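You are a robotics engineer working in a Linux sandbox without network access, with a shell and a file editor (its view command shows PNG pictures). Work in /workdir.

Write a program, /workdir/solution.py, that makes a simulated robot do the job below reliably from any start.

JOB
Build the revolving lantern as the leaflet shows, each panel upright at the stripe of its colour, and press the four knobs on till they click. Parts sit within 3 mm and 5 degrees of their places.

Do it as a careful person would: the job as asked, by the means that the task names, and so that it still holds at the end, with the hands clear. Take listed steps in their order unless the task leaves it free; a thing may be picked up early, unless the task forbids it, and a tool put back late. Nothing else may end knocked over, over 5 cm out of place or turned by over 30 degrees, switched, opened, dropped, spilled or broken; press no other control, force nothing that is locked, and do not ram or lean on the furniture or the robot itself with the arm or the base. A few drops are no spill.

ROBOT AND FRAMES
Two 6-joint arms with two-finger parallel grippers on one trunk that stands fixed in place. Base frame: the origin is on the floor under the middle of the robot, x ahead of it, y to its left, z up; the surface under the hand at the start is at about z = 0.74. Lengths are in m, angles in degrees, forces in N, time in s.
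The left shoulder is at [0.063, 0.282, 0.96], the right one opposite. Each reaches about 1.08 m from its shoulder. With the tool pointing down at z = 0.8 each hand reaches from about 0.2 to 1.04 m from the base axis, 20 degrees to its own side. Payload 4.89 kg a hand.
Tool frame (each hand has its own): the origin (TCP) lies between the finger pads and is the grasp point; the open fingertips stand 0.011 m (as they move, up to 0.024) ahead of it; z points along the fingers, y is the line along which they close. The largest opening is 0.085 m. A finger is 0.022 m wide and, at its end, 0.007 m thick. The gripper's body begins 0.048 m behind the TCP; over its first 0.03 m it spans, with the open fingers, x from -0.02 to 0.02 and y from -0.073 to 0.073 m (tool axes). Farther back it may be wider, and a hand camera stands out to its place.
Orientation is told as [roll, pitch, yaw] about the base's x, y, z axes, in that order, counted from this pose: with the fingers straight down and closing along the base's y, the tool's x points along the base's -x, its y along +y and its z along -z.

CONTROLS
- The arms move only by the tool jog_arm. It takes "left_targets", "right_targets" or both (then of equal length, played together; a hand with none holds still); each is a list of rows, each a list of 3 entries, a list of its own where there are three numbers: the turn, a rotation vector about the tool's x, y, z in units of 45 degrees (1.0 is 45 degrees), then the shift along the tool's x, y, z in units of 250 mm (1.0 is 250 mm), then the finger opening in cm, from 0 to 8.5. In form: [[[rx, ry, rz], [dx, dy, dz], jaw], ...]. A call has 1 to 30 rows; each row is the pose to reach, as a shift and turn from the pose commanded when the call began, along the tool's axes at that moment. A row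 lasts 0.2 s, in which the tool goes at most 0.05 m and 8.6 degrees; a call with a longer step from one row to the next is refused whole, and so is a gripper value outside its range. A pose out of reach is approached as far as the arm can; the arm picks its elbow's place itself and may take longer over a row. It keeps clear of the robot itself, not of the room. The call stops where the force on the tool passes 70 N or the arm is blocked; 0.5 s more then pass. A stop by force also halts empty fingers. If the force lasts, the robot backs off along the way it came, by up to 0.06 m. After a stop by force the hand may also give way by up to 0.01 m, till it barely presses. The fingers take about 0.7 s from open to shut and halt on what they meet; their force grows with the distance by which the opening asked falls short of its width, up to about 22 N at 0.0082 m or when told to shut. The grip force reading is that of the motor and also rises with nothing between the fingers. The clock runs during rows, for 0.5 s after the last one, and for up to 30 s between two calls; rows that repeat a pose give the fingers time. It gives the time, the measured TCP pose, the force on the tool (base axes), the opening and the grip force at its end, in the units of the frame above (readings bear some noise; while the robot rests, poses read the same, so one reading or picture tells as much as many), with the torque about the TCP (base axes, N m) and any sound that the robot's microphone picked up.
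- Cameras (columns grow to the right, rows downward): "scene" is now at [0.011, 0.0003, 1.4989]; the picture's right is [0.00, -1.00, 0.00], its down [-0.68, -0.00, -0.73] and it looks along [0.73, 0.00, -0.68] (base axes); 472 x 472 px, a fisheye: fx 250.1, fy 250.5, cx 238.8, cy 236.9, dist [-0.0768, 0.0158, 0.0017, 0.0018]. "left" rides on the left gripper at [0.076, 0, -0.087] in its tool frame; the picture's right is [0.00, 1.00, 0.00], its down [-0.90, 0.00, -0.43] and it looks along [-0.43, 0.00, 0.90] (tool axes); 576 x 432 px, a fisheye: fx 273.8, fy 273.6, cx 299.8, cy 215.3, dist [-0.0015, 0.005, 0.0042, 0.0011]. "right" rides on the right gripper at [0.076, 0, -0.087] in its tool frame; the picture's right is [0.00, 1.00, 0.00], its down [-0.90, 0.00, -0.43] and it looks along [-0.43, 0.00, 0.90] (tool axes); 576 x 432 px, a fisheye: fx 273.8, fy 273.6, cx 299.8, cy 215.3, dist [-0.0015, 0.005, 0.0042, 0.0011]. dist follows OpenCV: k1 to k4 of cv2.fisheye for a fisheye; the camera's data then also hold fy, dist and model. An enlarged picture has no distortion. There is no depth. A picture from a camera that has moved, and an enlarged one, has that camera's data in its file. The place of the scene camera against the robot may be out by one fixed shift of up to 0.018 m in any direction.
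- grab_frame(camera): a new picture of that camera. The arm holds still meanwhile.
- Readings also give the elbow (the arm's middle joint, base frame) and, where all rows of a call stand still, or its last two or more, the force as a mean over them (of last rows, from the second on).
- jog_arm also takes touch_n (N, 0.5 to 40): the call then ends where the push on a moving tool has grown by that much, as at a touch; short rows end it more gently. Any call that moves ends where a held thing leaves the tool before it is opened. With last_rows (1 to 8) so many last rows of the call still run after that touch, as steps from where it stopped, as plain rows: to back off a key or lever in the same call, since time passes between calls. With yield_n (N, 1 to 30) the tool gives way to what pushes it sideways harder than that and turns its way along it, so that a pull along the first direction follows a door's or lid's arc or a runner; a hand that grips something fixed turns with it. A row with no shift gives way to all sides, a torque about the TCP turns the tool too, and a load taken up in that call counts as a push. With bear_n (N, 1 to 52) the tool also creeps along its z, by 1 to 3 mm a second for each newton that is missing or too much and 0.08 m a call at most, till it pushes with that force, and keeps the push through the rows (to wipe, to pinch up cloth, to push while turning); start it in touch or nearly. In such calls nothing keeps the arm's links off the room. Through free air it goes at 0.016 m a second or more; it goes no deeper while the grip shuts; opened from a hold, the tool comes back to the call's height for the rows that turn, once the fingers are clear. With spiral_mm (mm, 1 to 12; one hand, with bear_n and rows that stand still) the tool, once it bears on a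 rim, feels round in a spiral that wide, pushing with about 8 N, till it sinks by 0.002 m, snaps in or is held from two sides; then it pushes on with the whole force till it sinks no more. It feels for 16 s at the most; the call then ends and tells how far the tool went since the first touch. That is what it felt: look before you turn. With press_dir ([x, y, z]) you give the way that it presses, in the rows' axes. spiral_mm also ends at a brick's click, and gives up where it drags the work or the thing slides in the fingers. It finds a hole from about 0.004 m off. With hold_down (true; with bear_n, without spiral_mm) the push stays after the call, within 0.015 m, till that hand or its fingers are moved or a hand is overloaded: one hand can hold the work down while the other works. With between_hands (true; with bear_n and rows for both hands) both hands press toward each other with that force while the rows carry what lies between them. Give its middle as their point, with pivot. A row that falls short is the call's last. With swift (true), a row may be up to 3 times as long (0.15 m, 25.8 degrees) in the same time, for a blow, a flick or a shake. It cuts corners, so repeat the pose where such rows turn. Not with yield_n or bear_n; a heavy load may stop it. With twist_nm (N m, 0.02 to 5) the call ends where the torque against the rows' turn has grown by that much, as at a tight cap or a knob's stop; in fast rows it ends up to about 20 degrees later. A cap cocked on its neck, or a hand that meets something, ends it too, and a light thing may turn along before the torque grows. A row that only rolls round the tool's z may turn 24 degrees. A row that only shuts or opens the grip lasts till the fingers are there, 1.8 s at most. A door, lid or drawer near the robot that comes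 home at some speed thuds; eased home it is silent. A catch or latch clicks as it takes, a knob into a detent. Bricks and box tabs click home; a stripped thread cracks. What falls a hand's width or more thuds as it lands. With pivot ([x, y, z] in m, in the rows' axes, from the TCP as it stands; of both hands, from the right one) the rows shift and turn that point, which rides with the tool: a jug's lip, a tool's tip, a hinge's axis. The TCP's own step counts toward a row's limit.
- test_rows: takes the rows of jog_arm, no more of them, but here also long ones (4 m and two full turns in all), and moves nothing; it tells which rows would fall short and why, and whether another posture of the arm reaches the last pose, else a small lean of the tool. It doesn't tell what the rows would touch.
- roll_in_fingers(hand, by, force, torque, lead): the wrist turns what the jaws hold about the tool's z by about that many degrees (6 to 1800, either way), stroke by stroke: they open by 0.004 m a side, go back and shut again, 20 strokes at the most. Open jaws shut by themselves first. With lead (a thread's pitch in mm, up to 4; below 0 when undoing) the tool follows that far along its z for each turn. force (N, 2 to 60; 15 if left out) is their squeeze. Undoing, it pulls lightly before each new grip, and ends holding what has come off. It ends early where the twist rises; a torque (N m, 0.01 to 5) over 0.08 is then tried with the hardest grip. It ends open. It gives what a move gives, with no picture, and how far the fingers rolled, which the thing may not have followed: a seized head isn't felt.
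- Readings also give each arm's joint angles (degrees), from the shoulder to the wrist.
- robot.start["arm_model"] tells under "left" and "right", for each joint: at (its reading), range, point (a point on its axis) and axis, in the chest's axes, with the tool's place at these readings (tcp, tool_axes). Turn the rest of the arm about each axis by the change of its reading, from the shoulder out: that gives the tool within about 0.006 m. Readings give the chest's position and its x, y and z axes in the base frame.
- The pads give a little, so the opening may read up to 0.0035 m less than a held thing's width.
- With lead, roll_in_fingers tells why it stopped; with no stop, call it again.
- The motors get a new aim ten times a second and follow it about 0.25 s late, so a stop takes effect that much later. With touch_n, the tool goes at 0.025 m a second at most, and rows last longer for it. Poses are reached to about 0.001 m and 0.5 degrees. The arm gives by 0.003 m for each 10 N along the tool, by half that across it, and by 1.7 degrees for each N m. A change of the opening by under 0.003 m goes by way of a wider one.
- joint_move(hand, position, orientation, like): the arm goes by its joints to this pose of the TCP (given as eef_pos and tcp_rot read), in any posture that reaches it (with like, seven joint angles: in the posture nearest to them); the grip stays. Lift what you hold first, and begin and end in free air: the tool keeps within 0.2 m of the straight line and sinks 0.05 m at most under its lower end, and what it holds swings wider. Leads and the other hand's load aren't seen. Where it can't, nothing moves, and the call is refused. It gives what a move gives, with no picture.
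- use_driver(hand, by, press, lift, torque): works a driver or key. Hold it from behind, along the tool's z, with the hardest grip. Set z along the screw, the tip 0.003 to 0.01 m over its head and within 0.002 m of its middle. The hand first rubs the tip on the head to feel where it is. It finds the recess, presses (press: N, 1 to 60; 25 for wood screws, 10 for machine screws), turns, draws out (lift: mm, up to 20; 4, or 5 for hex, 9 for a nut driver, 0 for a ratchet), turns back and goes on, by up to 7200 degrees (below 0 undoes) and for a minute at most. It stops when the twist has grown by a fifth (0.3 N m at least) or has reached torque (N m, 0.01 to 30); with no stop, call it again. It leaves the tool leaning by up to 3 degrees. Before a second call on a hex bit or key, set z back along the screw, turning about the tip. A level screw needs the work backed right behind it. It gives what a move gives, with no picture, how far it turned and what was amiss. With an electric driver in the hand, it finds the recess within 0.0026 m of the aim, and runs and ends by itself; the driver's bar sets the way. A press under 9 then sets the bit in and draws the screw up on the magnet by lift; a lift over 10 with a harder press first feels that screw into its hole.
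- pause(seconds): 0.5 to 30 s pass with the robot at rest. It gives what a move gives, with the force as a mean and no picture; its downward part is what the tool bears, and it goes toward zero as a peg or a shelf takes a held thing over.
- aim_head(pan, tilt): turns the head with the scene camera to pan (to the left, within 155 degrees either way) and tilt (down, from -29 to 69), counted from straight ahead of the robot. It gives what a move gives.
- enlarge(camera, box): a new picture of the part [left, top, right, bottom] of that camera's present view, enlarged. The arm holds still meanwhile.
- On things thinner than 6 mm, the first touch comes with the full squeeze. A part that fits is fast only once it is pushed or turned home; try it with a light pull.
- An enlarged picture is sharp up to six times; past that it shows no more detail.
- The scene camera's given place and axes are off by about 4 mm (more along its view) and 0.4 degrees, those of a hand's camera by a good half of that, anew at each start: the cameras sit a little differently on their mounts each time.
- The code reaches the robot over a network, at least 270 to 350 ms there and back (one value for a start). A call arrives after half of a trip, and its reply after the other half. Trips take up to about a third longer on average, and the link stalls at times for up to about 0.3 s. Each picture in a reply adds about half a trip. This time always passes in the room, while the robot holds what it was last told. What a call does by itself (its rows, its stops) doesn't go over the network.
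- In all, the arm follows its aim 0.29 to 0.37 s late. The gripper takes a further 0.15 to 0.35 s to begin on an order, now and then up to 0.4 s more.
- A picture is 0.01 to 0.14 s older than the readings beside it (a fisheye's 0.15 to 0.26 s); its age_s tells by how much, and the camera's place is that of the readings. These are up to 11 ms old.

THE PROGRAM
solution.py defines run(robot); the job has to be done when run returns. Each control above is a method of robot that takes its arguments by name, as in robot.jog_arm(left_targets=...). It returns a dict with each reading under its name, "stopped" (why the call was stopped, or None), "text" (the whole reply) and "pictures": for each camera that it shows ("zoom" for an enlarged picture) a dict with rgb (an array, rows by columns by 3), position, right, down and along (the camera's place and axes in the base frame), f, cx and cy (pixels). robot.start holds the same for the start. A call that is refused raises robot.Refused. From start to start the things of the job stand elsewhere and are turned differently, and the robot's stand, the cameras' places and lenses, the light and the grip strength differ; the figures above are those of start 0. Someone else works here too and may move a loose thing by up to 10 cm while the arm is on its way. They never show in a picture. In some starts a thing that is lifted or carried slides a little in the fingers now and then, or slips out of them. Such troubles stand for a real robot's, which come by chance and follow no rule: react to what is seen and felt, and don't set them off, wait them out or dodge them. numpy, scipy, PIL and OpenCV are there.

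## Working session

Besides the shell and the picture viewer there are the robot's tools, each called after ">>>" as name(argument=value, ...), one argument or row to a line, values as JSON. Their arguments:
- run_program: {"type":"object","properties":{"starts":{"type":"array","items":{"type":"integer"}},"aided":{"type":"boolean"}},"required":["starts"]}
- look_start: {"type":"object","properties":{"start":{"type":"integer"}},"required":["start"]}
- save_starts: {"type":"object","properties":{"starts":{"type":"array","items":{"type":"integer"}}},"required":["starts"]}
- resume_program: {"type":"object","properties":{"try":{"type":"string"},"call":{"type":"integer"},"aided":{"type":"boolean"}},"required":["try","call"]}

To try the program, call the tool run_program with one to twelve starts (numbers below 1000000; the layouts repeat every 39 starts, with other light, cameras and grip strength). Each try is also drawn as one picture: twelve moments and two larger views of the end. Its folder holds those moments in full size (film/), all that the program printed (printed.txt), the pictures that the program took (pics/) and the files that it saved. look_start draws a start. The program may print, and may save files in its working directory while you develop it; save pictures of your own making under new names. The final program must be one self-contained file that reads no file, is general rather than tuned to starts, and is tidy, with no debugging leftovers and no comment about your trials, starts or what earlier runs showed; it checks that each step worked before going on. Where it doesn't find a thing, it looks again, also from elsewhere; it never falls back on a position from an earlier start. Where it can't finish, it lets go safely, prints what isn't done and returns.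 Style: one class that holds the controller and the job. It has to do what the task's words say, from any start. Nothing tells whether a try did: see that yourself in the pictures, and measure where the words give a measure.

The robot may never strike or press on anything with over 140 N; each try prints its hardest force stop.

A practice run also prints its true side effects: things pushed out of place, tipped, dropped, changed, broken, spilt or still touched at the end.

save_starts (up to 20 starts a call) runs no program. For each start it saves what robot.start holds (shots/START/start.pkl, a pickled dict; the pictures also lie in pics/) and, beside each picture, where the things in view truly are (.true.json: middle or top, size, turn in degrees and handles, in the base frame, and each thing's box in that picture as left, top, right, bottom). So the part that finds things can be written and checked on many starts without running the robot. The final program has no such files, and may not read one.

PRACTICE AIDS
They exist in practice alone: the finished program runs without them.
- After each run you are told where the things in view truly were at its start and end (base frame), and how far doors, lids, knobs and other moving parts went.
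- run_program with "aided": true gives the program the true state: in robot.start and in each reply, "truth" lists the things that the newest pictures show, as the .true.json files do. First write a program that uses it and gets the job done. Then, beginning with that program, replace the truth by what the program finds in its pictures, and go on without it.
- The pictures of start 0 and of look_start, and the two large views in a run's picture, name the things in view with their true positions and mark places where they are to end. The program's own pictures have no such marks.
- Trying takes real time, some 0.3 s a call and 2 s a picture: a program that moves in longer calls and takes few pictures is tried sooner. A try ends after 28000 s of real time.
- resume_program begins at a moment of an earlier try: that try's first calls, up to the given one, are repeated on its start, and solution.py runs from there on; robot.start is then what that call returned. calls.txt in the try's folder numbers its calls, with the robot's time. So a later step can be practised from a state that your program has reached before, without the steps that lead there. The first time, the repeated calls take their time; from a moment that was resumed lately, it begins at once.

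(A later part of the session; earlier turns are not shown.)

```bash
cd /workdir && sed -n 1,430p src/e_builder.py
```

```text
# -------------------------------------------------------------------------------------- builder

class LanternBuilder:
    """The controller and the job. A step that goes wrong raises RuntimeError."""

    def __init__(self, robot):
        self.robot = robot
        self.readings = start = dict(robot.start)
        self.lens = start["pictures"]
        self.shoulder = {hand: start["chest position"] + np.dot(
            start["arm_model"][hand]["point"][0], start["chest axes"]) for hand in HANDS}
        self.aim = {hand: self.tool(hand) for hand in HANDS}
        self.jaw = dict.fromkeys(HANDS, WIDE_OPEN)
        self.mount_error = dict.fromkeys(HANDS, np.eye(4))
        self.load = dict.fromkeys(HANDS)
        self.clicked = False
        self.setbacks = 0
        self.table = 0.74
        self.fixtures = placed(pose_at(self.table * Z), [block((550, 1300), 800, (0, 190))])
        self.work_area = []
        self.things = {}
        self.built = {}
        self.drawn = {}
        for kind in ("floor", "post block", "rack", "frame", "drum", "candle"):
            self.add_thing(kind, kind)
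        for k in range(4):
            self.add_thing(f"knob {k}", "knob")
            self.add_thing(f"post {k}", "post", "post block", (0, POST_SLOTS[k], 11), -90, 19)
            self.add_thing(f"panel {k}", "panel", "rack", (PANEL_SLOTS[k], 0, 8), 0, 18)

    # ---------------------------------------------------------------------------- what is where

    def add_thing(self, name, kind, holder=None, position=(0, 0, 0), yaw=0, sunk=0):
        self.things[name] = Record(kind=kind, pose=pose_at(np.array(position) * MM, yaw),
                                   holder=holder, sunk=sunk * MM, colour=None, home=None, fall=None)

    def contents(self, holder):
        return [name for name, thing in self.things.items() if thing.holder == holder]

    def relocate(self, name, pose):
        """Notes a thing's new pose; what stands in it goes along."""
        change = pose @ inverse(self.things[name].pose)
        for other in [name, *self.contents(name)]:
            self.things[other].pose = change @ self.things[other].pose

    def solids(self, names):
        return [solid for name in names for solid in
                placed(self.things[name].pose, SHAPES[self.things[name].kind].solids)]

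    def outline(self, names):
        return np.concatenate([carry(self.things[name].pose, SHAPES[self.things[name].kind].skeleton)
                               for name in names])

    def obstacles(self, left_out=(), extra=()):
        names = [name for name in self.things if name not in left_out]
        table = placed(pose_at(self.table * Z), [block((500, 1400), 900, (-50, 0))])
        return Record(solids=self.solids(names) + self.fixtures + table + list(extra),
                      points=self.outline(names))

    def seat(self, place):
        return self.things[place.holder].pose @ place.seat if place.holder else place.seat

    def height(self, name, place):
        """How far a part is above its seat."""
        return self.things[name].pose[2, 3] - self.seat(place)[2, 3]

    def parts_for(self, place):
        """The parts that fit a place of the lantern and are not yet built in."""
        return [name for name, thing in self.things.items() if name not in self.built.values()
                and (thing.kind, thing.colour) == (place.kind, place.colour)]

    def held(self, hand):
        return [self.load[hand].name] if self.load[hand] else []

    def arm_solids(self, hand):
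        """An arm from its elbow on."""
        tool, arm = self.tool(hand), self.posture(hand, self.tool(hand))
        links = [solid for point in (arm.links[14::3] if arm else ())
                 for solid in placed(pose_at(point), [rod(60, 60)])]
        return placed(tool, gripper_solids(self.gap(hand))) + links

    # ------------------------------------------------------------------------------------ moving

    def tool(self, hand):
        return tool_at(self.readings[f"{hand}_eef_pos"], *self.readings[f"{hand}_tcp_rot"][::-1])

    def gap(self, hand):
        return float(np.clip(self.readings[f"{hand}_finger_gap"], 0, WIDE_OPEN))

    def posture(self, hand, pose):
        return arm_posture(self.shoulder[hand], SIDE[hand], pose)

    def take_readings(self, reply):
        self.readings.update(reply)
        self.clicked |= "snap" in str(reply.get("heard"))
        for hand, load in self.load.items():
            if load:
                self.things[load.name].pose = self.tool(hand) @ load.in_hand

    def jog(self, hand, poses, **options):
        """Takes a tool through poses, one a row; tells whether it was stopped on the way."""
        for first in range(0, len(poses), 30):
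            chunk = poses[first:first + 30]
            rows = [[(Rotation.from_matrix(step[:3, :3]).as_rotvec(degrees=True) / 45).tolist(),
                     (step[:3, 3] / 0.25).tolist(), self.jaw[hand] * 100]
                    for step in inverse(self.aim[hand]) @ np.array(chunk)]
            self.take_readings(self.robot.jog_arm(**{f"{hand}_targets": rows}, **options))
            tool, stopped = self.tool(hand), bool(self.readings["stopped"])
            strayed = gap_between(chunk[-1], tool) > 0.005 or turn_between(chunk[-1], tool) > 2
            self.aim[hand] = between(chunk[-1], tool, 1 if stopped or strayed else 0.05)
            self.check_loads()
            if stopped:
                return True
        return False

    def check_loads(self):
        for hand, load in self.load.items():
            if load and self.gap(hand) < 0.4 * load.kit.width:
                self.note_fall(load)
                raise RuntimeError(f"{load.name} slipped out of the fingers")

    def glide(self, hand, goal, way=None):
        """Goes through free air, straight or along the way that a function of 0 to 1 gives."""
        start = self.aim[hand]
        way = way or (lambda share: between(start, goal, share))
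        turn = sum(turn_between(way(share), way(share + 0.25)) for share in (0, 0.25, 0.5, 0.75))
        count = int(np.ceil(max(gap_between(start, goal) / 0.025, turn / 4.5))) + 1
        shares = (1 - np.cos(np.linspace(0, np.pi, count + 1)[1:])) / 2
        if self.jog(hand, [way(share) for share in shares] + [goal]):
            raise RuntimeError(f"the {hand} arm was stopped: {self.readings['stopped']}")

    def feel(self, hand, goal, force, pace=0.004):
        """Goes straight toward a pose by the pace a row; tells whether it touched on the way."""
        start = self.aim[hand]
        shares = np.linspace(0, 1, int(gap_between(start, goal) / pace) + 2)[1:]
        return self.jog(hand, [between(start, goal, share) for share in shares], touch_n=force)

    def set_jaw(self, hand, opening):
        self.jaw[hand] = min(opening, WIDE_OPEN)
        self.jog(hand, [self.aim[hand]])

    def body(self, opening, load=None):
        """What moves with a tool, in its frame; the pads' very tips may come close to things."""
        solids = gripper_solids(opening)
        for pad in solids[:2]:
            pad.pose[2, 3] -= 0.004
        if load:
            solids += placed(load.in_hand, SHAPES[self.things[load.name].kind].solids)
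        return Record(solids=solids, points=skeleton(solids, 0.012))

    def room(self, hand, pose, body, obstacles):
        """The least distance from an arm to the obstacles; below zero if it cannot be there."""
        arm = self.posture(hand, pose)
        if arm is None:
            return -1.0
        room = clearance(carry(pose, body.points), obstacles.solids)
        room = clearance(obstacles.points, placed(pose, body.solids), room)
        return clearance(arm.links[12:], obstacles.solids, room + LINK_RADIUS) - LINK_RADIUS

    def coordinates(self, hand, pose):
        """A tool's position and angles, with the yaw counted the way its wrist has to turn."""
        angles, arm = tool_angles(pose), self.posture(hand, pose)
        if arm is not None:
            angles[0] = arm.heading + arm.turn + wrap(angles[0] - arm.heading - arm.turn)
        return np.r_[pose[:3, 3], angles]

    def route(self, hand, goal):
        """The stops of a clear way to a pose; it runs above the things wherever the arm can."""
        body = self.body(self.gap(hand), self.load[hand])
        obstacles = self.obstacles(self.held(hand), self.arm_solids(OTHER[hand]))
        ends = np.array([self.coordinates(hand, pose) for pose in (self.aim[hand], goal)])

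        def room_at(stop):
            return self.room(hand, tool_at(stop[:3], *stop[3:]), body, obstacles)

        def is_clear(first, second):
            length = np.linalg.norm(second[:3] - first[:3]) + 0.003 * abs(second - first)[3:].sum()
            share = 0
            while share < 1:
                stop = first + share * (second - first)
                room = room_at(stop)
                away = np.linalg.norm(ends[:, :3] - stop[:3], axis=1)
                if room < min(0.018, *(end_rooms - 0.003 + 0.15 * away)):
                    return False
                share += np.clip(room, 0.006, 0.04) / (length + 1e-6)
            return True

        end_rooms = np.array([room_at(end) for end in ends])
        under = -carry(goal, body.points)[:, 2].min() + goal[2, 3]
        clear_height = self.table + TALLEST + under
        stops = [*ends] + [np.r_[end[0] - back, end[1], height, end[3:]] for end in ends
                           for back in (0, 0.04, 0.1) for height in (end[2], clear_height + 0.025)]
        random = np.random.default_rng(0)
        for _ in range(120):
            stop = ends[0] + np.clip(random.uniform(-0.3, 1.3), 0, 1) * (ends[1] - ends[0])
            stops.append(stop + np.r_[random.uniform((-0.25, -0.2, -0.02), (0.1, 0.2, 0.2)), 0, 0, 0])
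        stops = np.array([stop for k, stop in enumerate(stops)
                          if k < 2 or self.posture(hand, tool_at(stop[:3], *stop[3:]))])
        low = np.clip((clear_height + 0.02 - stops[:, 2]) / 0.04, 0, 1)
        steps = stops[:, None] - stops
        costs = (np.linalg.norm(steps[..., :3], axis=2) + 0.05
                 + np.linalg.norm(steps[..., :2], axis=2) * 2 * np.maximum(low[:, None], low))
        cleared = set()
        for _ in range(400):
            before = dijkstra(costs, indices=1, return_predecessors=True)[1]
            path = [0]
            while path[-1] >= 0 and path[-1] != 1:
                path.append(before[path[-1]])
            if path[-1] < 0:
                break
            for first, second in set(zip(path, path[1:])) - cleared:
                if first > 1 and room_at(stops[first]) < 0.005:
                    costs[first] = costs[:, first] = np.inf
                elif not is_clear(stops[first], stops[second]):
                    costs[first, second] = costs[second, first] = np.inf
                else:
                    cleared.add((first, second))
            if cleared.issuperset(zip(path, path[1:])):
                return stops[path]
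        raise RuntimeError(f"there is no clear way for the {hand} hand")

    def travel(self, hand, goal):
        if gap_between(self.aim[hand], goal) < 0.004 and turn_between(self.aim[hand], goal) < 2:
            return
        for stop in self.route(hand, goal)[1:]:
            start = self.coordinates(hand, self.aim[hand])
            start[3] = stop[3] + wrap(start[3] - stop[3]) if abs(stop - start)[3] > 350 else start[3]

            def way(share, start=start, stop=stop):
                mixed = start + share * (stop - start)
                return tool_at(mixed[:3], *mixed[3:])

            self.glide(hand, way(1), way)

    def park(self, hand):
        self.travel(hand, tool_at((0.5, SIDE[hand] * 0.5, self.table + 0.38)))

    def station(self, hand):
        """Sends a hand to where it sees the lantern from the side."""
        bearing = -SIDE[hand] * 42
        floor = self.things["floor"].pose[:3, 3]
        self.travel(hand, tool_at(floor + carry(pose_at(yaw=bearing), (-0.29, 0, 0.33)), bearing, -35))
        self.open_wide(hand)

    def open_wide(self, hand):
        if self.jaw[hand] < WIDE_OPEN and not self.load[hand]:
            self.set_jaw(hand, WIDE_OPEN)

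    def move_in(self, hand, goal):
        """Travels to a pose, after the other arm has made room for it."""
        other = OTHER[hand]
        arm = Record(solids=self.arm_solids(other), points=self.tool(other)[None, :3, 3])
        beyond = SIDE[other] * (goal[1, 3] - self.things["floor"].pose[1, 3])
        if beyond > 0.13 or self.room(hand, goal, self.body(WIDE_OPEN), arm) < 0.05:
            self.park(other)
        self.travel(hand, goal)

    # ------------------------------------------------------------------------------------ seeing

    def look(self, hands, points=None):
        """Shots from the hands' cameras, enlarged to take in the points, or else wide ones."""
        self.take_readings(self.robot.pause(seconds=0.5))
        shots = []
        for hand in hands:
            lens, tool = self.lens[hand], self.tool(hand)
            size = np.array(lens["rgb"].shape[1::-1])
            corner, side = np.array([lens["cx"] - 165, 0]), 330
            if points is not None:
                rays = unit(carry(inverse(tool @ CAMERA_MOUNT), points))
                pixels = (lens["cx"], lens["cy"]) + lens["f"] * unit(rays[:, :2]) * np.arccos(rays[:, 2:])
                low, high = np.clip([pixels.min(0) - 12, pixels.max(0) + 12], 0, size)
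                side = int(np.clip((high - low).max(), 96, 400))
                corner = np.clip((low + high - side) / 2, 0, size - side)
            box = [int(edge) for edge in (*corner, *corner + side)]
            picture = self.robot.enlarge(camera=hand, box=box)["pictures"]["zoom"]
            solids = placed(tool, gripper_solids(self.gap(hand))[:-3]) + self.arm_solids(OTHER[hand])
            shots.append(make_shot(picture, tool, self.mount_error[hand], solids))
        return shots

    def fit(self, name, shots, spread=None, pivot=None, guess=None):
        """Measures a thing near a guess, or else near where it is thought to be."""
        thing = self.things[name]
        guess = thing.pose if guess is None else guess
        if spread is None:
            stands = thing.holder or lean_of(guess) < 0.1
            spread = STANDING[thing.kind] if stands else LYING if thing.kind in SMALL else FALLEN
        others = self.solids(other for other in self.things if other != name)
        for shot in shots:
            shot.blockers = shot.hands + others
        return fit_shape(SHAPES[thing.kind], guess, shots, spread, pivot)

    def confirm(self, name, shots, spread=None, least=GOOD_MATCH):
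        """Notes a thing's measured pose if it is about where it is thought to be."""
        thing = self.things[name]
        fits = [self.fit(name, shots, spread)]
        if thing.holder == "rack" and fits[0].match < 0.9:
            fits += [self.fit(name, shots, guess=righting(thing) @ thing.pose @ pose_at(pitch=lean))
                     for lean in (-4, 4)]
        fit = best_of(fits)
        if fit.match > least:
            self.relocate(name, fit.pose)
        return fit.match > least

    def overviews(self, skipped=0):
        """Wide shots of the table by both hands; after each setback they are taken from elsewhere."""
        shots = []
        for hand in HANDS:
            self.park(OTHER[hand])
            for x, y in OVERVIEW_SPOTS[self.setbacks % len(OVERVIEW_SPOTS)][skipped:]:
                self.travel(hand, tool_at((x, SIDE[hand] * y, self.table + 0.4), 0, -8))
                self.open_wide(hand)
                shots += self.look([hand])
                shots[-1].hands += self.solids(self.contents("hand"))
                add_colours(shots[-1], self.table)
        return shots

    def close_shots(self, hand, middle, views, points=None):
        """Shots of a spot from those of the views that a hand can take."""
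        bearing = np.degrees(np.arctan2(*(middle - self.shoulder[hand])[1::-1]))
        body, obstacles, side, shots = self.body(WIDE_OPEN), self.obstacles(), SIDE[hand], []
        self.park(OTHER[hand])
        for swing, lean, spin, right, down, least in views:
            axes = tool_at((0, 0, 0), bearing - side * swing, -lean) @ pose_at(yaw=side * spin)
            ray = unit(np.array([*np.tan(np.radians([side * right, down])), 1]))
            for length in np.arange(least, 0.5, 0.02):
                pose = shifted(axes, middle - carry(axes @ CAMERA_MOUNT, length * ray))
                if self.room(hand, pose, body, obstacles) > 0.015:
                    self.travel(hand, pose)
                    shots += self.look([hand], points)
                    break
        if len(shots) < 2:
            raise RuntimeError(f"the {hand} hand cannot get a close look")
        return shots

    def search(self, name, shots):
        """Looks for an upright thing all over the table, by its colours and then by its edges."""
        thing, found = self.things[name], []
        form, last = SHAPES[thing.kind], thing.pose
        others = self.solids(other for other in self.things if self.base(other) != name)
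        may_lie = thing.kind in SMALL and thing.fall
        count = 7 if thing.kind == "knob" else 3
        for score, pose in search_table(form, shots, self.table, count) if form.probes else ():
            if score < 0.3 or distance(pose[None, :3, 3] + 0.005 * Z, others)[0] < 0.003:
                continue
            for yaw in (0, 90) if thing.kind == "rack" else (0,):
                self.relocate(name, pose_at(pose[:3, 3], wrap(yaw_of(pose) + yaw, form.period or 360)))
                fit = self.fit(name, shots)
                self.relocate(name, fit.pose)
                matches = [fit.match] + [self.fit(part, shots).match for part in self.contents(name)]
                if may_lie:
                    found.append((score * (1 + fit.match) / 2, fit.pose))
                elif fit.match > GOOD_MATCH and clearance(self.outline([name]), others) > -0.003:
                    found.append((score * np.mean(matches), fit.pose))
        merit, pose = max(found, key=lambda entry: entry[0], default=(0, last))
        self.relocate(name, pose if merit > 0.4 else last)
        return merit > 0.4

    def survey(self):
        """Finds anew the things on the table and in its holders; gives those that it cannot."""
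        shots = self.overviews()
        astray = {name: thing.pose for name, thing in self.things.items()
                  if not thing.holder and (thing.fall or not self.confirm(name, shots))}
        for name in astray:
            self.relocate(name, NOWHERE)
        missing = [name for name in astray if not self.search(name, shots)]
        for name, pose in astray.items():
            thing = self.things[name]
            if name in missing and not thing.fall:
                self.relocate(name, pose)
            elif name not in missing and thing.kind not in SMALL:
                thing.fall = None
        for name in self.contents("post block") + self.contents("rack"):
            self.confirm(name, shots)
        if "rack" not in missing:
            self.read_colours(shots)
        return missing

    def read_colours(self, shots):
        """Tells the panels in the rack apart by the colour along their upper edges."""
        names = [name for name in self.contents("rack") if self.things[name].colour is None]
        edge = np.array(list(product((0,), range(-55, 56, 10), (126, 128, 130)))) * MM
        shown = [{colour: sum(sample(shot.open * shot.colours[colour], project(
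            shot, carry(self.things[name].pose, edge))).sum() for shot in shots)
                  for colour in STRIPES} for name in names]
        best = max(permutations(STRIPES, len(names)),
                   key=lambda colours: sum(seen[c] for seen, c in zip(shown, colours)))
        for name, colour in zip(names, best):
            self.things[name].colour = colour

    def calibrate(self):
        """Finds the floor, and on its stripes how each hand's camera sits on its mount."""
        score, floor = search_table(SHAPES["floor"], self.overviews(1), self.table, 1)[0]
        if score < 0.4:
            raise RuntimeError("the lantern's floor is not in sight")
        self.relocate("floor", floor)
        middle = carry(floor, FLOOR_TOP * MM * Z)
        floor, errors, misfit = solve_mounts(floor, [
            (hand, shot) for hand in HANDS[::-1]
            for shot in self.close_shots(hand, middle, CALIBRATION_VIEWS, self.outline(["floor"]))])
        if misfit > 0.001:
            raise RuntimeError("the views of the floor do not agree")
        self.mount_error, self.table = errors, floor[2, 3]
        self.relocate("floor", floor)

    # ---------------------------------------------------------------------------------- planning

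    def stances(self, hand, kit, pose, rise):
        """The grips in which a hand reaches a thing at a pose, and can lift it and draw back."""
        crossing = max(0, -SIDE[hand] * pose[1, 3] - 0.05) / 0.15
        for grip in kit.grips:
            tool = pose @ grip.pose
            poses = (tool, shifted(tool, rise * Z), backed(tool, STAND_OFF))
            arms = [self.posture(hand, poses[1])]
            arms += [self.posture(hand, other) for other in poses[::2]] if arms[0] else []
            if all(arms) and min(arm.reach_left for arm in arms) > 0.008:
                stretch = max(0, 1 - min(arm.reach_left for arm in arms) / 0.04)
                turn = max(abs(arm.turn) for arm in arms)
                if turn < 164:
                    yield Record(hand=hand, grip=grip, poses=poses, tightness=None,
                                 effort=grip.effort + 2 * stretch ** 2
                                 + 0.4 * (turn / 180) ** 2 + 0.5 * crossing ** 2)

    def offers(self, names, place, kit):
        """The ways within reach to bring one of the parts to a place, the easiest first."""
        slid = kit.slid
        period = 360 if slid else SHAPES[self.things[names[0]].kind].period or 1
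        offers = []
        for hand in HANDS:
```

```bash
cd /workdir && sed -n 431,861p src/e_builder.py
```

```text
            puts = {}
            for put in self.stances(hand, kit, self.seat(place), 0 if slid else place.entry + kit.hover):
                puts.setdefault((put.grip.style, put.grip.yaw % period), []).append(put)
            for name in names if puts else ():
                thing = self.things[name]
                for take in self.stances(hand, kit, thing.pose, 0 if slid else thing.sunk + 0.012):
                    take.poses = take.poses[::2]
                    offers += [Record(effort=take.effort + put.effort, name=name, take=take, put=put)
                               for put in puts.get((take.grip.style, take.grip.yaw % period), ())]
        return sorted(offers, key=lambda offer: offer.effort)

    def tightness(self, stance, body, obstacles):
        if stance.tightness is None:
            room = min(self.room(stance.hand, pose, body, obstacles) for pose in stance.poses)
            stance.tightness = 6 * max(0, 1 - room / 0.014) ** 2 if room > 0.0015 else np.inf
        return stance.tightness

    def plan(self, names, place, kit=None):
        """The offer that is easiest, counting how close it comes to things."""
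        kit = kit or HANDLING[self.things[names[0]].kind]
        along = [other for other in self.things if kit.slid and self.base(other) == self.base(names[0])]
        wide, narrow = self.body(kit.opening), self.body(kit.width + RELEASE)
        at_start, at_end = self.obstacles(), self.obstacles(along + names)
        best, least = None, np.inf
        for offer in self.offers(names, place, kit):
            if offer.effort >= least:
                break
            cost = offer.effort + self.tightness(offer.take, wide, at_start)
            if cost < least:
                cost += self.tightness(offer.put, narrow, at_end)
            if cost < least:
                best, least = offer, cost
        if best is None:
            raise RuntimeError(f"no hand can bring {names[0]} to where it belongs")
        return Record(name=best.name, hand=best.take.hand, kit=kit, grip=best.take.grip.pose, place=place,
                      turn=pose_at(yaw=best.put.grip.yaw - best.take.grip.yaw), cost=least)

    def base(self, name):
        """The thing on the table in which a thing stands, or else the thing itself."""
        return self.things[name].holder or name

    # ---------------------------------------------------------------------------------- handling

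    def approach(self, plan):
        """Brings the open fingers to a thing, after a last look at it and its holder."""
        hand, thing = plan.hand, self.things[plan.name]
        self.station(OTHER[hand])
        self.move_in(hand, backed(thing.pose @ plan.grip, STAND_OFF))
        self.open_wide(hand)
        shots = self.look([hand], self.outline([self.base(plan.name), plan.name]))
        if thing.holder and not self.confirm(thing.holder, shots):
            raise RuntimeError(f"the {thing.holder} is not where it was")
        if not self.confirm(plan.name, shots, least=SURE_MATCH if thing.fall else GOOD_MATCH):
            if thing.kind in HANDLING:
                thing.fall = thing.fall or Record(pose=thing.pose, place=self.place_of(plan.name))
                thing.holder, thing.sunk = None, 0
            raise RuntimeError(f"{plan.name} is not where it was")
        self.set_jaw(hand, plan.kit.opening)
        goal = thing.pose @ plan.grip
        self.glide(hand, backed(goal, STAND_OFF - 0.015))
        if self.feel(hand, backed(goal, 0.003), 5):
            self.glide(hand, backed(self.aim[hand], STAND_OFF))
            raise RuntimeError(f"something is in the way of {plan.name}")
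        if self.feel(hand, goal, 3, 0.001):
            self.glide(hand, shifted(self.aim[hand], 0.0015 * Z))

    def grasp(self, plan):
        self.approach(plan)
        self.set_jaw(plan.hand, 0)
        if not 0.4 * plan.kit.width < self.gap(plan.hand) < plan.kit.width + 0.004:
            self.let_go(plan.hand, plan.kit.opening)
            raise RuntimeError(f"the fingers missed {plan.name}")

    def let_go(self, hand, opening):
        self.load[hand] = None
        self.set_jaw(hand, opening)
        self.feel(hand, backed(self.aim[hand], 0.035), 8)
        self.glide(hand, backed(self.aim[hand], STAND_OFF - 0.035))

    def place_of(self, name):
        """The place in which a thing stands."""
        thing = self.things[name]
        frame = self.things[thing.holder].pose if thing.holder else np.eye(4)
        return place_in(thing.holder, inverse(frame) @ righting(thing) @ thing.pose, thing.sunk)

    def pick_up(self, plan):
        """Lifts a part straight up out of what it stands in; the plan becomes the hand's load."""
        self.grasp(plan)
        hand, thing, place = plan.hand, self.things[plan.name], self.place_of(plan.name)
        start, rise = righting(thing) @ self.tool(hand), thing.sunk + 0.012
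        while rise < LIFT and self.posture(hand, shifted(start, (rise + 0.01) * Z)):
            rise += 0.01
        if thing.holder != "floor" and lean_of(place.seat) < 0.1:
            thing.home = place
        plan.in_hand, thing.holder, thing.fall = inverse(plan.grip), "hand", None
        self.load[hand] = plan
        if self.feel(hand, shifted(start, rise * Z), 15):
            self.feel(hand, start, 3)
            self.leave(plan, place)
            raise RuntimeError(f"{plan.name} does not come free")

    def look_at(self, holder, name):
        """Shots of a part and its holder from both hands, made to agree on the holder."""
        shots = self.look(HANDS, self.outline([holder or name, name]))
        if holder and not self.confirm(holder, shots):
            raise RuntimeError(f"the {holder} is not where it was")
        for shot in shots if holder else ():
            fit = self.fit(holder, [shot], (0.5, 0.5, 0, 0, 0, 0))
            if fit.match > GOOD_MATCH:
                shot.pose = self.things[holder].pose @ inverse(fit.pose) @ shot.pose
        return shots

    def measure(self, load, place):
        """Measures a place and the part in the hand; gives the tool's pose for its seat."""
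        shots = self.look_at(place.holder, load.name)
        self.check_loads()
        tool, pose = self.tool(load.hand), self.things[load.name].pose
        fit = self.fit(load.name, shots, IN_HAND, tool)
        slid = best_of(self.fit(load.name, shots, SLID, tool, shifted(pose, -drop * MM * Z))
                       for drop in SLIDES)
        fit = slid if slid.match > fit.match + 0.04 else fit
        if fit.match > GOOD_MATCH:
            load.in_hand = inverse(tool) @ fit.pose
        return self.seat(place) @ load.turn @ inverse(load.in_hand)

    def insert(self, load, place):
        """Lines the held part up over a place and feels it in; tells whether it reached its seat."""
        hand, entry, self.clicked = load.hand, place.entry, False
        self.move_in(hand, shifted(self.seat(place) @ load.turn @ load.grip, (entry + load.kit.hover) * Z))
        if place.holder == "floor":
            self.station(OTHER[hand])
        self.glide(hand, shifted(self.measure(load, place), (entry + 0.007) * Z))
        for peck in PECKS:
            seated = shifted(self.measure(load, place), np.array([*peck, 0]) * MM)
            self.glide(hand, shifted(seated, (entry + 0.003) * Z))
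            self.feel(hand, shifted(seated, (entry - 0.005) * Z), 2.5, 0.001)
            if self.height(load.name, place) < max(entry - 0.0015, place.play) and self.lower(load, place):
                return True
            rise = entry + 0.007 - self.height(load.name, place)
            self.feel(hand, shifted(self.aim[hand], rise * Z), 15)
        return False

    def lower(self, load, place):
        """Slides a part that has entered its place down to its seat; tells whether it got there."""
        hand, force = load.hand, 3
        while force <= load.kit.push:
            height = self.height(load.name, place)
            drop = height + 0.005 if height < 0.006 else min(height - 0.003, 0.04)
            pace = 0.001 if height < 0.006 else 0.003 if force == 3 else 0.002
            touched = self.feel(hand, shifted(self.aim[hand], -drop * Z), force, pace)
            if self.clicked if place.kind == "knob" else self.height(load.name, place) < place.play:
                return True
            force += 1.5 if touched or height < 0.006 else 0
            sideways = np.array(self.readings[f"{hand}_ft_force"]) * (1, 1, 0)
            if np.linalg.norm(sideways) > 2:
                self.glide(hand, shifted(self.aim[hand], 0.0003 * sideways))
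        return False

    def leave(self, load, place):
        """Lets go of a part that stands in a place."""
        self.things[load.name].holder, self.things[load.name].sunk = place.holder, place.entry
        self.let_go(load.hand, load.kit.width + RELEASE)
        self.open_wide(load.hand)

    def note_fall(self, load):
        """Opens the fingers; until it is seen again, the part is taken to be where it came from."""
        thing = self.things[load.name]
        thing.fall = Record(pose=thing.pose, place=load.place)
        thing.pose = self.seat(thing.home)
        self.leave(load, thing.home)

    def set_down(self, load):
        """Puts a part in its planned place outside the lantern, or else rests it on what is there."""
        if not self.insert(load, load.place):
            self.feel(load.hand, shifted(self.aim[load.hand], -0.03 * Z), 2.5, 0.002)
            self.note_fall(load)
            raise RuntimeError(f"{load.name} could not be set down in its place")
        self.leave(load, load.place)
        self.things[load.name].pose = self.seat(load.place) @ load.turn

    def put_back(self, load):
        load.place, load.turn = self.things[load.name].home, np.eye(4)
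        self.set_down(load)

    def free_spot(self, name, taken=()):
        """A roomy spot of the table near a small part, clear of things and of the solids taken."""
        start = np.r_[self.things[name].pose[:2, 3], self.table]
        spots = start + [(x, y, 0) for radius in np.arange(0, 0.3, 0.02) for x, y in around(radius, 24)]
        room = distance(spots, [*self.solids(other for other in self.things if other != name), *taken])
        free = (room > 0.05) & (distance(spots, self.work_area) < 0)
        if not free.any():
            raise RuntimeError(f"there is no free spot for {name}")
        cost = np.linalg.norm(spots - start, axis=1) - 2 * np.minimum(room, 0.09)
        return spots[free][cost[free].argmin()]

    def search_fallen(self, name):
        """Finds how a large part that was dropped has come to rest, near where it fell."""
        thing = self.things[name]
        form, colour = SHAPES[thing.kind], thing.colour or OWN_COLOUR[thing.kind]
        spot = np.r_[thing.fall.pose[:2, 3], self.table + 0.06]
        shots, signs = self.close_shots(hand_for(spot), spot, SEARCH_VIEWS), []
        others = [other for other in self.things if other != name]
        alike = [other for other in others if colour in SHAPES[self.things[other].kind].colours]
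        for shot in shots:
            add_colours(shot, self.table)
            signs.append(shot.open * uncovered(shot, self.solids(alike), self.table) * np.maximum(
                shot.colours[colour] - 0.4, -0.4 * uncovered(shot, self.solids(others), self.table)))
        guesses = [self.seat(thing.home or thing.fall.place), self.seat(thing.fall.place)]
        guesses += search_space(form, shots, signs, thing.fall.pose, self.table, 3)
        fits = [self.fit(name, shots, FALLEN, guess @ pose_at(form.middle), guess) for guess in guesses]
        for fit in fits:
            fit.match *= colour_share(form, fit.pose, shots, colour) ** 0.5
        if best_of(fits).match < GOOD_MATCH:
            raise RuntimeError(f"{name} is not in sight")
        thing.pose, place, thing.fall = best_of(fits).pose, thing.fall.place, None
        if place.holder == "floor" and gap_between(thing.pose, self.seat(place)) < 0.008:
            thing.holder, thing.sunk = place.holder, place.entry

    def stand_up(self, name):
        """Sees how a small part that was dropped has come to rest, and sets it upright if need be."""
        thing = self.things[name]
        for _ in range(4):
            spot = np.r_[self.outline([name]).mean(0)[:2], self.table]
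            shots = self.close_shots(hand_for(spot), spot, SEARCH_VIEWS[:3], self.outline([name]))
            guesses = [pose_at(spot)] + [lying(thing.kind, spot, yaw) for yaw in range(0, 360, 30)]
            fit = best_of(self.fit(name, shots, guess=guess) for guess in guesses)
            if fit.match < GOOD_MATCH:
                raise RuntimeError(f"{name} is not where it was")
            thing.pose = fit.pose
            if lean_of(fit.pose) < 45:
                thing.fall = None
                return
            spot = self.free_spot(name)
            try:
                load = self.plan([name], place_in(None, pose_at(spot + 0.006 * Z)), RIGHTING[thing.kind])
            except RuntimeError:
                load = self.plan([name], place_in(None, lying(thing.kind, spot, 180)), TURNING[thing.kind])
            self.pick_up(load)
            self.set_down(load)
            thing.fall = Record(pose=thing.pose, place=load.place)
        raise RuntimeError(f"{name} does not stay upright")

    def sits(self, name, place, shots):
        """Whether the shots show a part in its place."""
        thing, seat = self.things[name], self.seat(place)
        if not self.confirm(name, shots, SEATED):
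            return False
        thing.pose[2, 3] = max(thing.pose[2, 3], seat[2, 3])
        period = SHAPES[thing.kind].period
        twist = wrap(yaw_of(thing.pose) - yaw_of(seat), period) if period else 0
        return gap_between(thing.pose, seat) < 0.0025 and max(lean_of(thing.pose), abs(twist)) < 4

    # ------------------------------------------------------------------- bringing things in reach

    def in_the_way(self, name, shift):
        """The things that something would run into or hem in if it were slid by a shift."""
        outline = self.outline([name, *self.contents(name)])
        outline = outline[outline[:, 2] < self.table + 0.04]
        steps = np.linspace(0, 1, int(np.linalg.norm(shift) / 0.01) + 2)
        swept = np.concatenate([outline + share * shift for share in steps])
        return [other for other, thing in self.things.items() if other != name and not thing.holder
                and clearance(swept, self.solids([other])) + 0.001
                < clearance(outline, self.solids([other]), 0.036 if thing.kind in SMALL else 0.007)]

    def best_shift(self, name, effort):
        """The shift toward the robot that best trades its length against the effort after it."""
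        start = self.things[name].pose
        best, least = np.zeros(3), min(effort(), 20)
        for length, bearing in product(np.arange(0.01, 0.16, 0.01), (0, 8, -8, 15, -15)):
            shift = -length * (start @ pose_at(yaw=bearing))[:3, 0]
            cost = 0.3 + length / 0.05 + abs(bearing) / 30
            if cost < least:
                cost += sum(0.7 if self.things[other].kind in SMALL else np.inf
                            for other in self.in_the_way(name, shift))
            if cost < least:
                self.relocate(name, shifted(start, shift))
                least, best = min((least, best), (cost + effort(), shift), key=lambda pair: pair[0])
                self.relocate(name, start)
        return best

    def set_aside(self, name, slider, shift):
        """Moves a small part out of the way of a thing that will slide by a shift."""
        taken = [solid for share in (0.5, 1)
                 for solid in placed(pose_at(share * shift), self.solids([slider]))]
        load = self.plan([name], place_in(None, pose_at(self.free_spot(name, taken))))
        self.pick_up(load)
        self.set_down(load)

    def slide(self, name, plan, shift, slack=0.0):
        """Slides the floor or the rack along the table, and notes how far it went."""
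        hand, start = plan.hand, self.things[name].pose
        begin = self.tool(hand)
        self.feel(hand, shifted(self.aim[hand], shift + slack * unit(shift)), 35, 0.003)
        went = (self.tool(hand) - begin)[:3, 3] * (1, 1, 0)
        self.relocate(name, shifted(start, went - slack * unit(shift)))
        if slack:
            self.glide(hand, shifted(self.aim[hand], -slack * unit(shift)))
        self.let_go(hand, plan.kit.opening)
        self.open_wide(hand)
        found = self.confirm(name, self.look([hand], self.outline([name])), DRAGGED)
        self.drawn[name] = self.drawn.get(name, 0) + (self.things[name].pose - start)[:3, 3]
        if not found or gap_between(self.things[name].pose, shifted(start, shift)) > 0.012:
            raise RuntimeError(f"the {name} did not slide as far as it should")

    def draw_nearer(self, name, handle, effort):
        """Draws the floor or the rack toward the robot by a handle, if that is of use."""
        self.put_in_order()
        shift = self.best_shift(name, effort)
        if not shift.any():
            return
        for other in self.in_the_way(name, shift):
            self.set_aside(other, name, shift)
        goal = place_in(None, shifted(self.things[handle].pose, shift))
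        plan = self.plan([handle], goal, DRAWING[name])
        self.grasp(plan)
        self.slide(name, plan, shift)

    def ease(self, name, pose, rise):
        """The effort of the easiest grip on a part at a pose, for the hand on the part's side."""
        thing = self.things[name]
        stances = self.stances(hand_for(thing.pose[:3, 3]), HANDLING[thing.kind], pose, rise)
        return min((stance.effort for stance in stances), default=np.inf)

    def bring_rack_in_reach(self):
        panels = sorted(self.contents("rack"), key=lambda name: self.things[name].pose[0, 3])
        self.draw_nearer("rack", panels[0], lambda: 2 * self.ease(
            panels[-1], self.things[panels[-1]].pose, LIFT))

    def bring_floor_in_reach(self):
        self.draw_nearer("floor", "floor", lambda: 2 * max(
            self.ease(self.parts_for(place)[0], self.seat(place), place.entry + HANDLING[place.kind].hover)
            for place in FARTHEST_PLACES))

    def shove_back(self, name):
        """Returns the floor or the rack to where it stood before it was drawn nearer."""
        if np.linalg.norm(self.drawn[name]) > 0.025:
            goal = place_in(None, shifted(self.things[name].pose, -self.drawn[name]))
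            plan = self.plan([name], goal, SHOVING[name])
            self.approach(plan)
            self.slide(name, plan, -self.drawn[name], SHOVE_GAP * MM)

    # ----------------------------------------------------------------------------------- the job

    def take_stock(self):
        """Finds all things; the leaflet's stand and the table's edges lie at known ways from the floor."""
        floor = self.things["floor"].pose
        self.fixtures = placed(floor, [block((240, 400), 280, (0, 340))])
        self.work_area = placed(floor, [block((-180, 100), 560, 10)])
        missing = self.survey()
        if missing:
            raise RuntimeError(f"not in sight: {', '.join(missing)}")

    def empty_hands(self, but_for=None):
        for load in self.load.values():
            if load and load.place is not but_for:
                self.put_back(load)

    def put_in_order(self, place=None):
        """Puts back what is held and not meant for the place, and sees to what has fallen."""
        self.empty_hands(place)
        for name, thing in self.things.items():
            if thing.fall and not thing.holder and not any(self.load.values()):
                (self.stand_up if thing.kind in SMALL else self.search_fallen)(name)

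    def check_in(self, name, place):
        """Counts a part as built in if it is seen to sit in its place, or was heard to click."""
        if self.sits(name, place, self.look_at("floor", name)) or self.clicked:
            self.built[place.title], self.things[name].fall, self.clicked = name, None, False
        return place.title in self.built

    def mount(self, place):
        """Brings a part to its place in the lantern and makes sure that it sits there."""
        self.put_in_order(place)
        names = self.parts_for(place)
        left_in = [name for name in names if self.things[name].holder == "floor"]
        if left_in:
            for hand in HANDS:
                self.station(hand)
            if self.check_in(left_in[0], place):
                return
        load = self.load["left"] or self.load["right"]
        if not load:
            load = self.plan(left_in or names, place)
            self.pick_up(load)
        if not self.insert(load, place):
            self.put_back(load)
            raise RuntimeError(f"{load.name} does not go into its place")
        self.leave(load, place)
        if not self.check_in(load.name, place):
            raise RuntimeError(f"{load.name} does not sit in its place")

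    def attempt(self, step, *arguments):
        """Tries a step a few times, and looks over the whole table after each setback."""
        for count in range(ATTEMPTS):
            try:
                if count:
                    self.survey()
                return step(*arguments)
            except (RuntimeError, self.robot.Refused) as setback:
                print(f"Setback: {setback}.")
                self.setbacks += 1
        raise RuntimeError(f"the step '{step.__name__.replace('_', ' ')}' failed again and again")

    def build(self):
        for step in (self.calibrate, self.take_stock, self.bring_rack_in_reach,
                     self.bring_floor_in_reach):
            self.attempt(step)
        for place in LEAFLET_STEPS:
            self.attempt(self.mount, place)

    def tidy_up(self):
        """Sets down what is held, returns what was drawn nearer and takes the hands away."""
        steps = [(self.empty_hands,)] + [(self.shove_back, name) for name in list(self.drawn)[::-1]]
        for step in steps + [(self.park, hand) for hand in HANDS]:
            try:
                self.attempt(*step)
            except RuntimeError as trouble:
                print(f"Not done: {trouble}.")

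    def do_job(self):
        try:
            self.build()
        except RuntimeError as trouble:
            print(f"Giving up: {trouble}.")
        self.tidy_up()
        missing = [place.title for place in LEAFLET_STEPS if place.title not in self.built]
        print(f"Not built in: {', '.join(missing)}." if missing else "The lantern is built.")


def run(robot):
    LanternBuilder(robot).do_job()
```

```bash
cd /workdir && cat dev.py xf.py xdrop.py fake.py sm.py ed.py ctx.sh
```

```text
# ================================================================ dev harness
import pickle, base64, time as _t, traceback, zlib
np.set_printoptions(precision=4, suppress=True, linewidth=170)
_log = open('log.txt', 'w')
_print = print
def log(*a): _print(*a, file=_log, flush=True)
def print(*a): _print(*a); log('PRINT', *a)
class Proxy:
    def __init__(s, robot, n=0): s.r, s.n, s.start, s.Refused, s.time = robot, n, robot.start, robot.Refused, 0
    def __getattr__(s, name):
        def call(**kw):
            r = getattr(s.r, name)(**kw); s.n += 1; s.time = r.get('time', s.time)
            if name == 'jog_arm':
                h = 'left' if 'left_targets' in kw else 'right'
                o = {k: v for k, v in kw.items() if not k.endswith('targets')}
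                extra = {k: v for k, v in r.items() if not k.startswith(('left', 'right', 'chest', 'head', 'time', 'text', 'pictures', 'stopped'))}
                log(f"   j{s.n} t{s.time} {h[0]} n{len(kw[h+'_targets'])} {o or ''} p{r[h+'_eef_pos']} r{r[h+'_tcp_rot']} F{r[h+'_ft_force']} T{r[h+'_wrist_torque']} g{r[h+'_finger_gap']}", extra or '', 'STOP ' + r['stopped'][:110] if r['stopped'] else '')
                notes = [l for l in r['text'].split('\n') if not l.startswith(('left', 'right', 'chest', 'head', 'time', 'stopped in'))]
                if notes: log('   NOTE', notes)
            return r
        return call
def overlay(shot, form, pose):
    im = np.ascontiguousarray(shot.image[:, :, ::-1].astype(np.uint8))
    rows, bold = visible_edges(form, pose, shot)
    if len(rows):
        px, _ = edge_pixels(shot, pose, rows); off, w = find_edges(shot, pose, rows, 1.5)
        for p, b, ww in zip(px, bold, w):
            cv2.circle(im, tuple((p * 16).astype(int).tolist()), 16, ((0, 255, 0) if b else (255, 255, 0)) if ww > .15 else ((255, 0, 255) if b else (255, 0, 0)), -1, cv2.LINE_AA, 4)
    return im
def vec(p): return np.r_[p[:3, 3] * 1000, Rotation.from_matrix(p[:3, :3]).as_rotvec(degrees=True)].round(2).tolist()
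class Dev(LanternBuilder):
    def state(s): return {k: v for k, v in s.__dict__.items() if k != 'robot'}
    def dump(s, tag):
        st = s.state(); st['readings'] = {k: v for k, v in st['readings'].items() if k != 'pictures'}
        st['lens'] = {h: dict(s.lens[h], rgb=np.zeros((432, 576, 0))) for h in HANDS}
        pickle.dump(st, open(f'{tag}_{s.robot.n:04d}.pkl', 'wb'))
    def look(s, hands, points=None):
        shots = super().look(hands, points)
        for k, (h, sh) in enumerate(zip(hands, shots)): sh.n = s.robot.n - len(hands) + 1 + k; sh.hand = h
        s.dump('look'); return shots
    def fit(s, name, shots, spread=None, pivot=None, guess=None):
        t = _t.process_time(); f = super().fit(name, shots, spread, pivot, guess)
        if not shots or guess is not None and spread is SLID and f.match < 2: return f
        pass; th = s.things[name]; pv = th.pose if pivot is None else pivot
        log(f"  fit {name} @{shots[0].n} m{f.match:.2f} d{vec(inverse(pv) @ f.pose @ inverse(th.pose) @ pv)} at{f.pose[:3,3]} {_t.process_time()-t:.1f}s")
        if len(shots) <= 2 and guess is None and (len(shots) == 2 or name != "floor"): cv2.imwrite(f"fit_{shots[0].n:04d}_{name.replace(' ', '')}.jpg", np.hstack([overlay(sh, SHAPES[th.kind], f.pose) for sh in shots]), [1, 88])
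        return f
    def best_shift(s, name, effort):
        t = _t.process_time(); r = super().best_shift(name, effort); log(' SHIFT', name, r, f'{_t.process_time()-t:.1f}s'); return r
    def survey(s):
        r = super().survey(); log(' SURVEY missing', r); return r
    def search_fallen(s, name):
        s.dump('state'); log(f'== FALLEN {name} call {s.robot.n} t{s.robot.time}'); super().search_fallen(name); t = s.things[name]; log(' FOUND', name, t.holder, vec(t.pose))
    def stand_up(s, name):
        s.dump('state'); log(f'== STANDUP {name} call {s.robot.n} t{s.robot.time}'); return super().stand_up(name)
    def measure(s, load, place):
        before = load.in_hand; r = super().measure(load, place); log('  inhand', vec(load.in_hand @ inverse(before))); return r
    def plan(s, names, seat=None, kit=None):
        t = _t.process_time(); p = super().plan(names, seat, kit)
        log(' plan', names, p and (p.name, p.hand, tool_angles(p.grip).round(), p.grip[:3, 3], round(yaw_of(p.turn)), round(p.cost, 2)), f'{_t.process_time()-t:.1f}s'); return p
    def route(s, hand, goal):
        t = _t.process_time(); r = super().route(hand, goal); log(f'  route {hand} {len(r)-1} legs {_t.process_time()-t:.1f}s'); return r
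    def shove_back(s, name):
        s.dump('state'); log(f'== SHOVE {name} call {s.robot.n} t{s.robot.time}'); return super().shove_back(name)
    def draw_nearer(s, name, *a):
        s.dump('state'); log(f'== DRAW {name} call {s.robot.n} t{s.robot.time}'); return super().draw_nearer(name, *a)
    def mount(s, place):
        s.dump('state'); log(f'== MOUNT {place.title} call {s.robot.n} t{s.robot.time}'); return super().mount(place)
    def sits(s, name, place, shots):
        ok = super().sits(name, place, shots); log(' VERIFY', name, ok, vec(inverse(s.seat(place)) @ s.things[name].pose)); return ok
_solve = solve_mounts
def solve_mounts(floor, views):
    r = _solve(floor, views); log('CALIB', vec(r[0]), {h: vec(inverse(CAMERA_MOUNT) @ e @ CAMERA_MOUNT) for h, e in r[1].items()}, r[2], len(views)); return r
def upgrade(b):
    b.clicked = False
    b.__dict__.setdefault('setbacks', 0)
    b.__dict__.setdefault('work_area', placed(b.things['floor'].pose @ pose_at(-b.drawn.get('floor', np.zeros(3))), [block((-180, 100), 560, 10)]))
    for t in b.things.values(): t.__dict__.setdefault('fall', None); t.__dict__.setdefault('home', None)
    if not hasattr(b, 'drawn'):
        b.drawn = {}
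        for t in b.things.values(): t.sunk = {'rack': .018, 'post block': .019}.get(t.holder, 0)
def run(robot):
    if RESUME:
        b = Dev.__new__(Dev); b.__dict__.update(pickle.loads(zlib.decompress(base64.b64decode(RESUME[1])))); upgrade(b); b.robot = Proxy(robot, RESUME[0])
    else: b = Dev(Proxy(robot))
    try: experiment(b)
    except Exception: log(traceback.format_exc()); print(traceback.format_exc()[-400:])
    b.dump('end')
def experiment(b):
    name=[n for n,t in b.things.items() if t.colour==COLOUR][0]; t=b.things[name]; b.built={}
    t.home=b.place_of(name); t.fall=Record(pose=shifted(t.pose,.04*Z),place=[p for p in LEAFLET_STEPS if p.colour==COLOUR][0])
    def redo():
        b.put_in_order(); load=b.plan([name],t.home); b.pick_up(load); b.set_down(load)
    b.attempt(redo); log('END',b.fit(name,b.look([hand_for(t.pose[:3,3])],b.outline([name]))).match)
def experiment(b):
    rng=np.random.default_rng(int(b.tool('left')[0,3]*1e6))
    b.prepare(); b.attempt(b.bring_rack_in_reach); b.attempt(b.bring_floor_in_reach)
    feel=b.feel
    def short(hand,goal,force,pace=.004):
        if force==15 and b.load[hand]:
            goal=between(b.aim[hand],goal,min(1,rng.uniform(.03,.06)/gap_between(b.aim[hand],goal)))
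        return feel(hand,goal,force,pace)
    b.__class__.feel_=short
    for place in LEAFLET_STEPS[6:10]*2:
        names=b.parts_for(place); b.dump('state'); log('== DROP',place.title,'call',b.robot.n,'t')
        try:
            load=b.plan(names,place); Dev.feel=lambda s,*a: short(*a); b.pick_up(load); del Dev.feel
            hand=load.hand; t=b.things[load.name]
            t.holder,t.sunk=load.origin.holder,load.origin.entry; back=b.seat(load.origin)
            log('DROP',load.name,(t.pose-back)[:3,3]*1e3); b.load[hand]=None; t.pose=back
            b.set_jaw(hand,load.kit.width+.003); b.glide(hand,backed(b.aim[hand],.05)); b.open_wide(hand)
            f=b.fit(load.name,b.look([hand],b.outline([load.name]))); log('AFTER',load.name,round(f.match,2))
            if f.match<.8: break
        except RuntimeError as e:
            print('stop',place.title,e); break
    b.dump('state'); b.overviews(OVERVIEW_SPOTS[0])
    for h in HANDS: b.park(h)
from off import *
from lay import things as truth
class Fake(LanternBuilder):
    verbose=True
    def jog(s,hand,poses,**o):
        p=poses[-1]; s.aim[hand]=p; s.n+=(len(poses)+29)//30; s.rows+=len(poses)
        if s.posture(hand,p) is None: print('   UNREACHABLE',hand,vec(p))
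        s.take_readings({f'{hand}_eef_pos':p[:3,3],f'{hand}_tcp_rot':tool_angles(p)[::-1],f'{hand}_finger_gap':s.jaw[hand] or s.w,f'{hand}_ft_force':[0,0,0],'heard':'snap'}); return False
    def look(s,hands,points=None): s.pics+=len(hands); return []
    def fit(s,name,shots,spread=None,pivot=None,guess=None): return Record(pose=s.things[name].pose,match=1)
    def lower(s,load,place):
        s.jog(load.hand,[shifted(s.aim[load.hand],-s.height(load.name,place)*Z)]); return True
    def calibrate(s): pass
    def survey(s): return []
    def best_shift(s, name, effort):
        t=time.process_time(); r=super().best_shift(name,effort); print(' SHIFT',name,r,[o for o in s.in_the_way(name,r)],f'{time.process_time()-t:.1f}s'); return r
    def plan(s,names,seat=None,kit=None):
        t=time.process_time(); p=super().plan(names,seat,kit); s.w=p.kit.width
        if s.verbose or p.cost>5 or kit: print(' plan',getattr(seat,'title',''),(p.name,p.hand,tool_angles(s.things[p.name].pose@p.grip).round().tolist(),round(yaw_of(p.turn)),round(p.cost,2)),f'{time.process_time()-t:.1f}s')
        return p
def make(k):
    st=pickle.load(open(f'shots/{k}/start.pkl','rb'))
    b=Fake(Record(start=st,Refused=ValueError)); b.n=b.pics=b.rows=0
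    f=glob.glob(f'runs/018_start{k}/end_*.pkl')
    T=truth(k); kn=0
    for t in T:
        nm={'lantern floor':'floor','post block':'post block','panel rack':'rack','top frame':'frame','picture drum':'drum'}.get(t['name'])
        if 'candle' in t['name']: nm='candle'
        if 'rack' in t['name']: nm='rack'
        if 'floor' in t['name']: nm='floor'
        if 'knob' in t['name'] and kn<4: nm=f'knob {kn}'; kn+=1
        if nm: b.relocate(nm,pose_at((*t['centre'][:2],.74),t['yaw']))
    fl=pickle.load(open('floors.pkl','rb'))[k]; b.relocate('floor',pose_at((.825 if fl[0]<.852 else .875,fl[1],.74)))
    P=[t for t in T if t['name'].endswith('panel')]; b.relocate('rack',pose_at((*np.mean([t['centre'][:2] for t in P],0),.74),wrap(P[0]['yaw']+90,180)))
    P=[t for t in T if t['name'].endswith('post')]; b.relocate('post block',pose_at((*np.mean([t['centre'][:2] for t in P],0),.74),P[0]['yaw']+90))
    if f:
        o=builder(f[0])
        if all(t.pose[0,3]>.3 for t in o.things.values()):
            for n,t in o.things.items(): b.things[n].pose=shifted(t.pose,(.74-o.table)*Z); b.things[n].colour=t.colour
    if b.things['panel 0'].colour is None:
        for n,c in zip(sorted(b.contents('rack'),key=lambda n:b.things[n].pose[0,3]),('yellow','blue','red','green')): b.things[n].colour=c
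    return b
if __name__=='__main__':
  for k in map(int,sys.argv[2:]):
    b=make(k); b.verbose=sys.argv[1]=='v'; print('== start',k,{n:(*t.pose[:2,3].round(3).tolist(),round(yaw_of(t.pose))) for n,t in b.things.items() if not t.holder})
    if any(t.pose[0,3]<.3 for t in b.things.values()): continue
    t=time.process_time()
    try: b.do_job()
    except Exception as e:
        import traceback; print(traceback.format_exc()[-500:])
    print(' calls',b.n,'rows',b.rows,'pics',b.pics,f'{time.process_time()-t:.0f}s',flush=True)
# compact per-mount summary of a run
import sys,re
for run in sys.argv[1:]:
    print('####',run); out=''
    for l in open(f'runs/{run}/log.txt'):
        if l.startswith('=='):
            print(out); w=l.split(); out=' '.join(w[2:-3])[:12]+'@'+w[-2]+':'; mode=w[1]
        elif l.startswith(' plan'):
            m=re.search(r"\('([^']*)', '(\w)\w*', array\(\[(.*?)\]\).*float64\((.*?)\)",l); out+=f" {m[2]}{[int(float(x)) for x in m[3].split(',')][1]} c{m[4]}"
        elif l.startswith('PRINT'): out+=' !!'+l[6:].strip().replace('Setback: ','')
        elif l.startswith(' SURVEY'):
            out+=' SV'+l[16:].strip(); 
        elif l.startswith(' VERIFY'):
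            v=eval(l[l.index('['):]); out+=f" V{'' if 'True' in l else 'X'}({v[0]:.1f},{v[1]:.1f},{v[2]:.1f})"
        elif l.startswith('   j'):
            if 'STOP' in l:
                tn=re.search(r"touch_n': (?:np.float64.)?([\d.]+)",l); out+=f" T{tn[1] if tn else '?STOP'}"
            if 'heard' in l: out+=' <'+re.search(r"'heard': '(.*?)'",l)[1]+'>'
        elif l.startswith('  fit') and out and '!!' not in out.split('SV')[-1]:
            m=re.match(r"  fit (.*) @\d+ m([\d.]+) d(\[.*?\])",l); d=eval(m[3])
            if float(m[2])<.62 or max(map(abs,d[:3]))>3 or max(map(abs,d[3:]))>3.5: out+=f" [{m[1]} m{m[2]} {','.join(f'{x:.0f}' for x in d)}]"
    print(out)
def sub(f,a,b,n=1):
    s=open(f).read(); assert s.count(a)>=1,(f,a); s=s.replace(a,b) if n==0 else s.replace(a,b,n); open(f,'w').write(s)
def cut(f,a,b,new):
    """replace from a up to (not including) b"""
    s=open(f).read(); i=s.index(a); j=s.index(b,i) if b else len(s); open(f,'w').write(s[:i]+new+s[j:])
A,B,C,D,E='src/a_geom.py','src/b_shapes.py','src/c_vision.py','src/d_parts.py','src/e_builder.py'
#!/bin/bash
# ctx.sh run pattern before after [nth]
grep -vE "^  route|  fit floor" /workdir/runs/$1/log.txt | sed 's/, /,/g; s/STOP stopped in row \([0-9]*\) ([a-z]* hand): the force on the tool changed.*/TOUCH\1/; s/touch_n/tn/; s/np.float64//g' | grep -m${5:-1} -B$3 -A$4 -E "$2" | cut -c1-${W:-200}
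```

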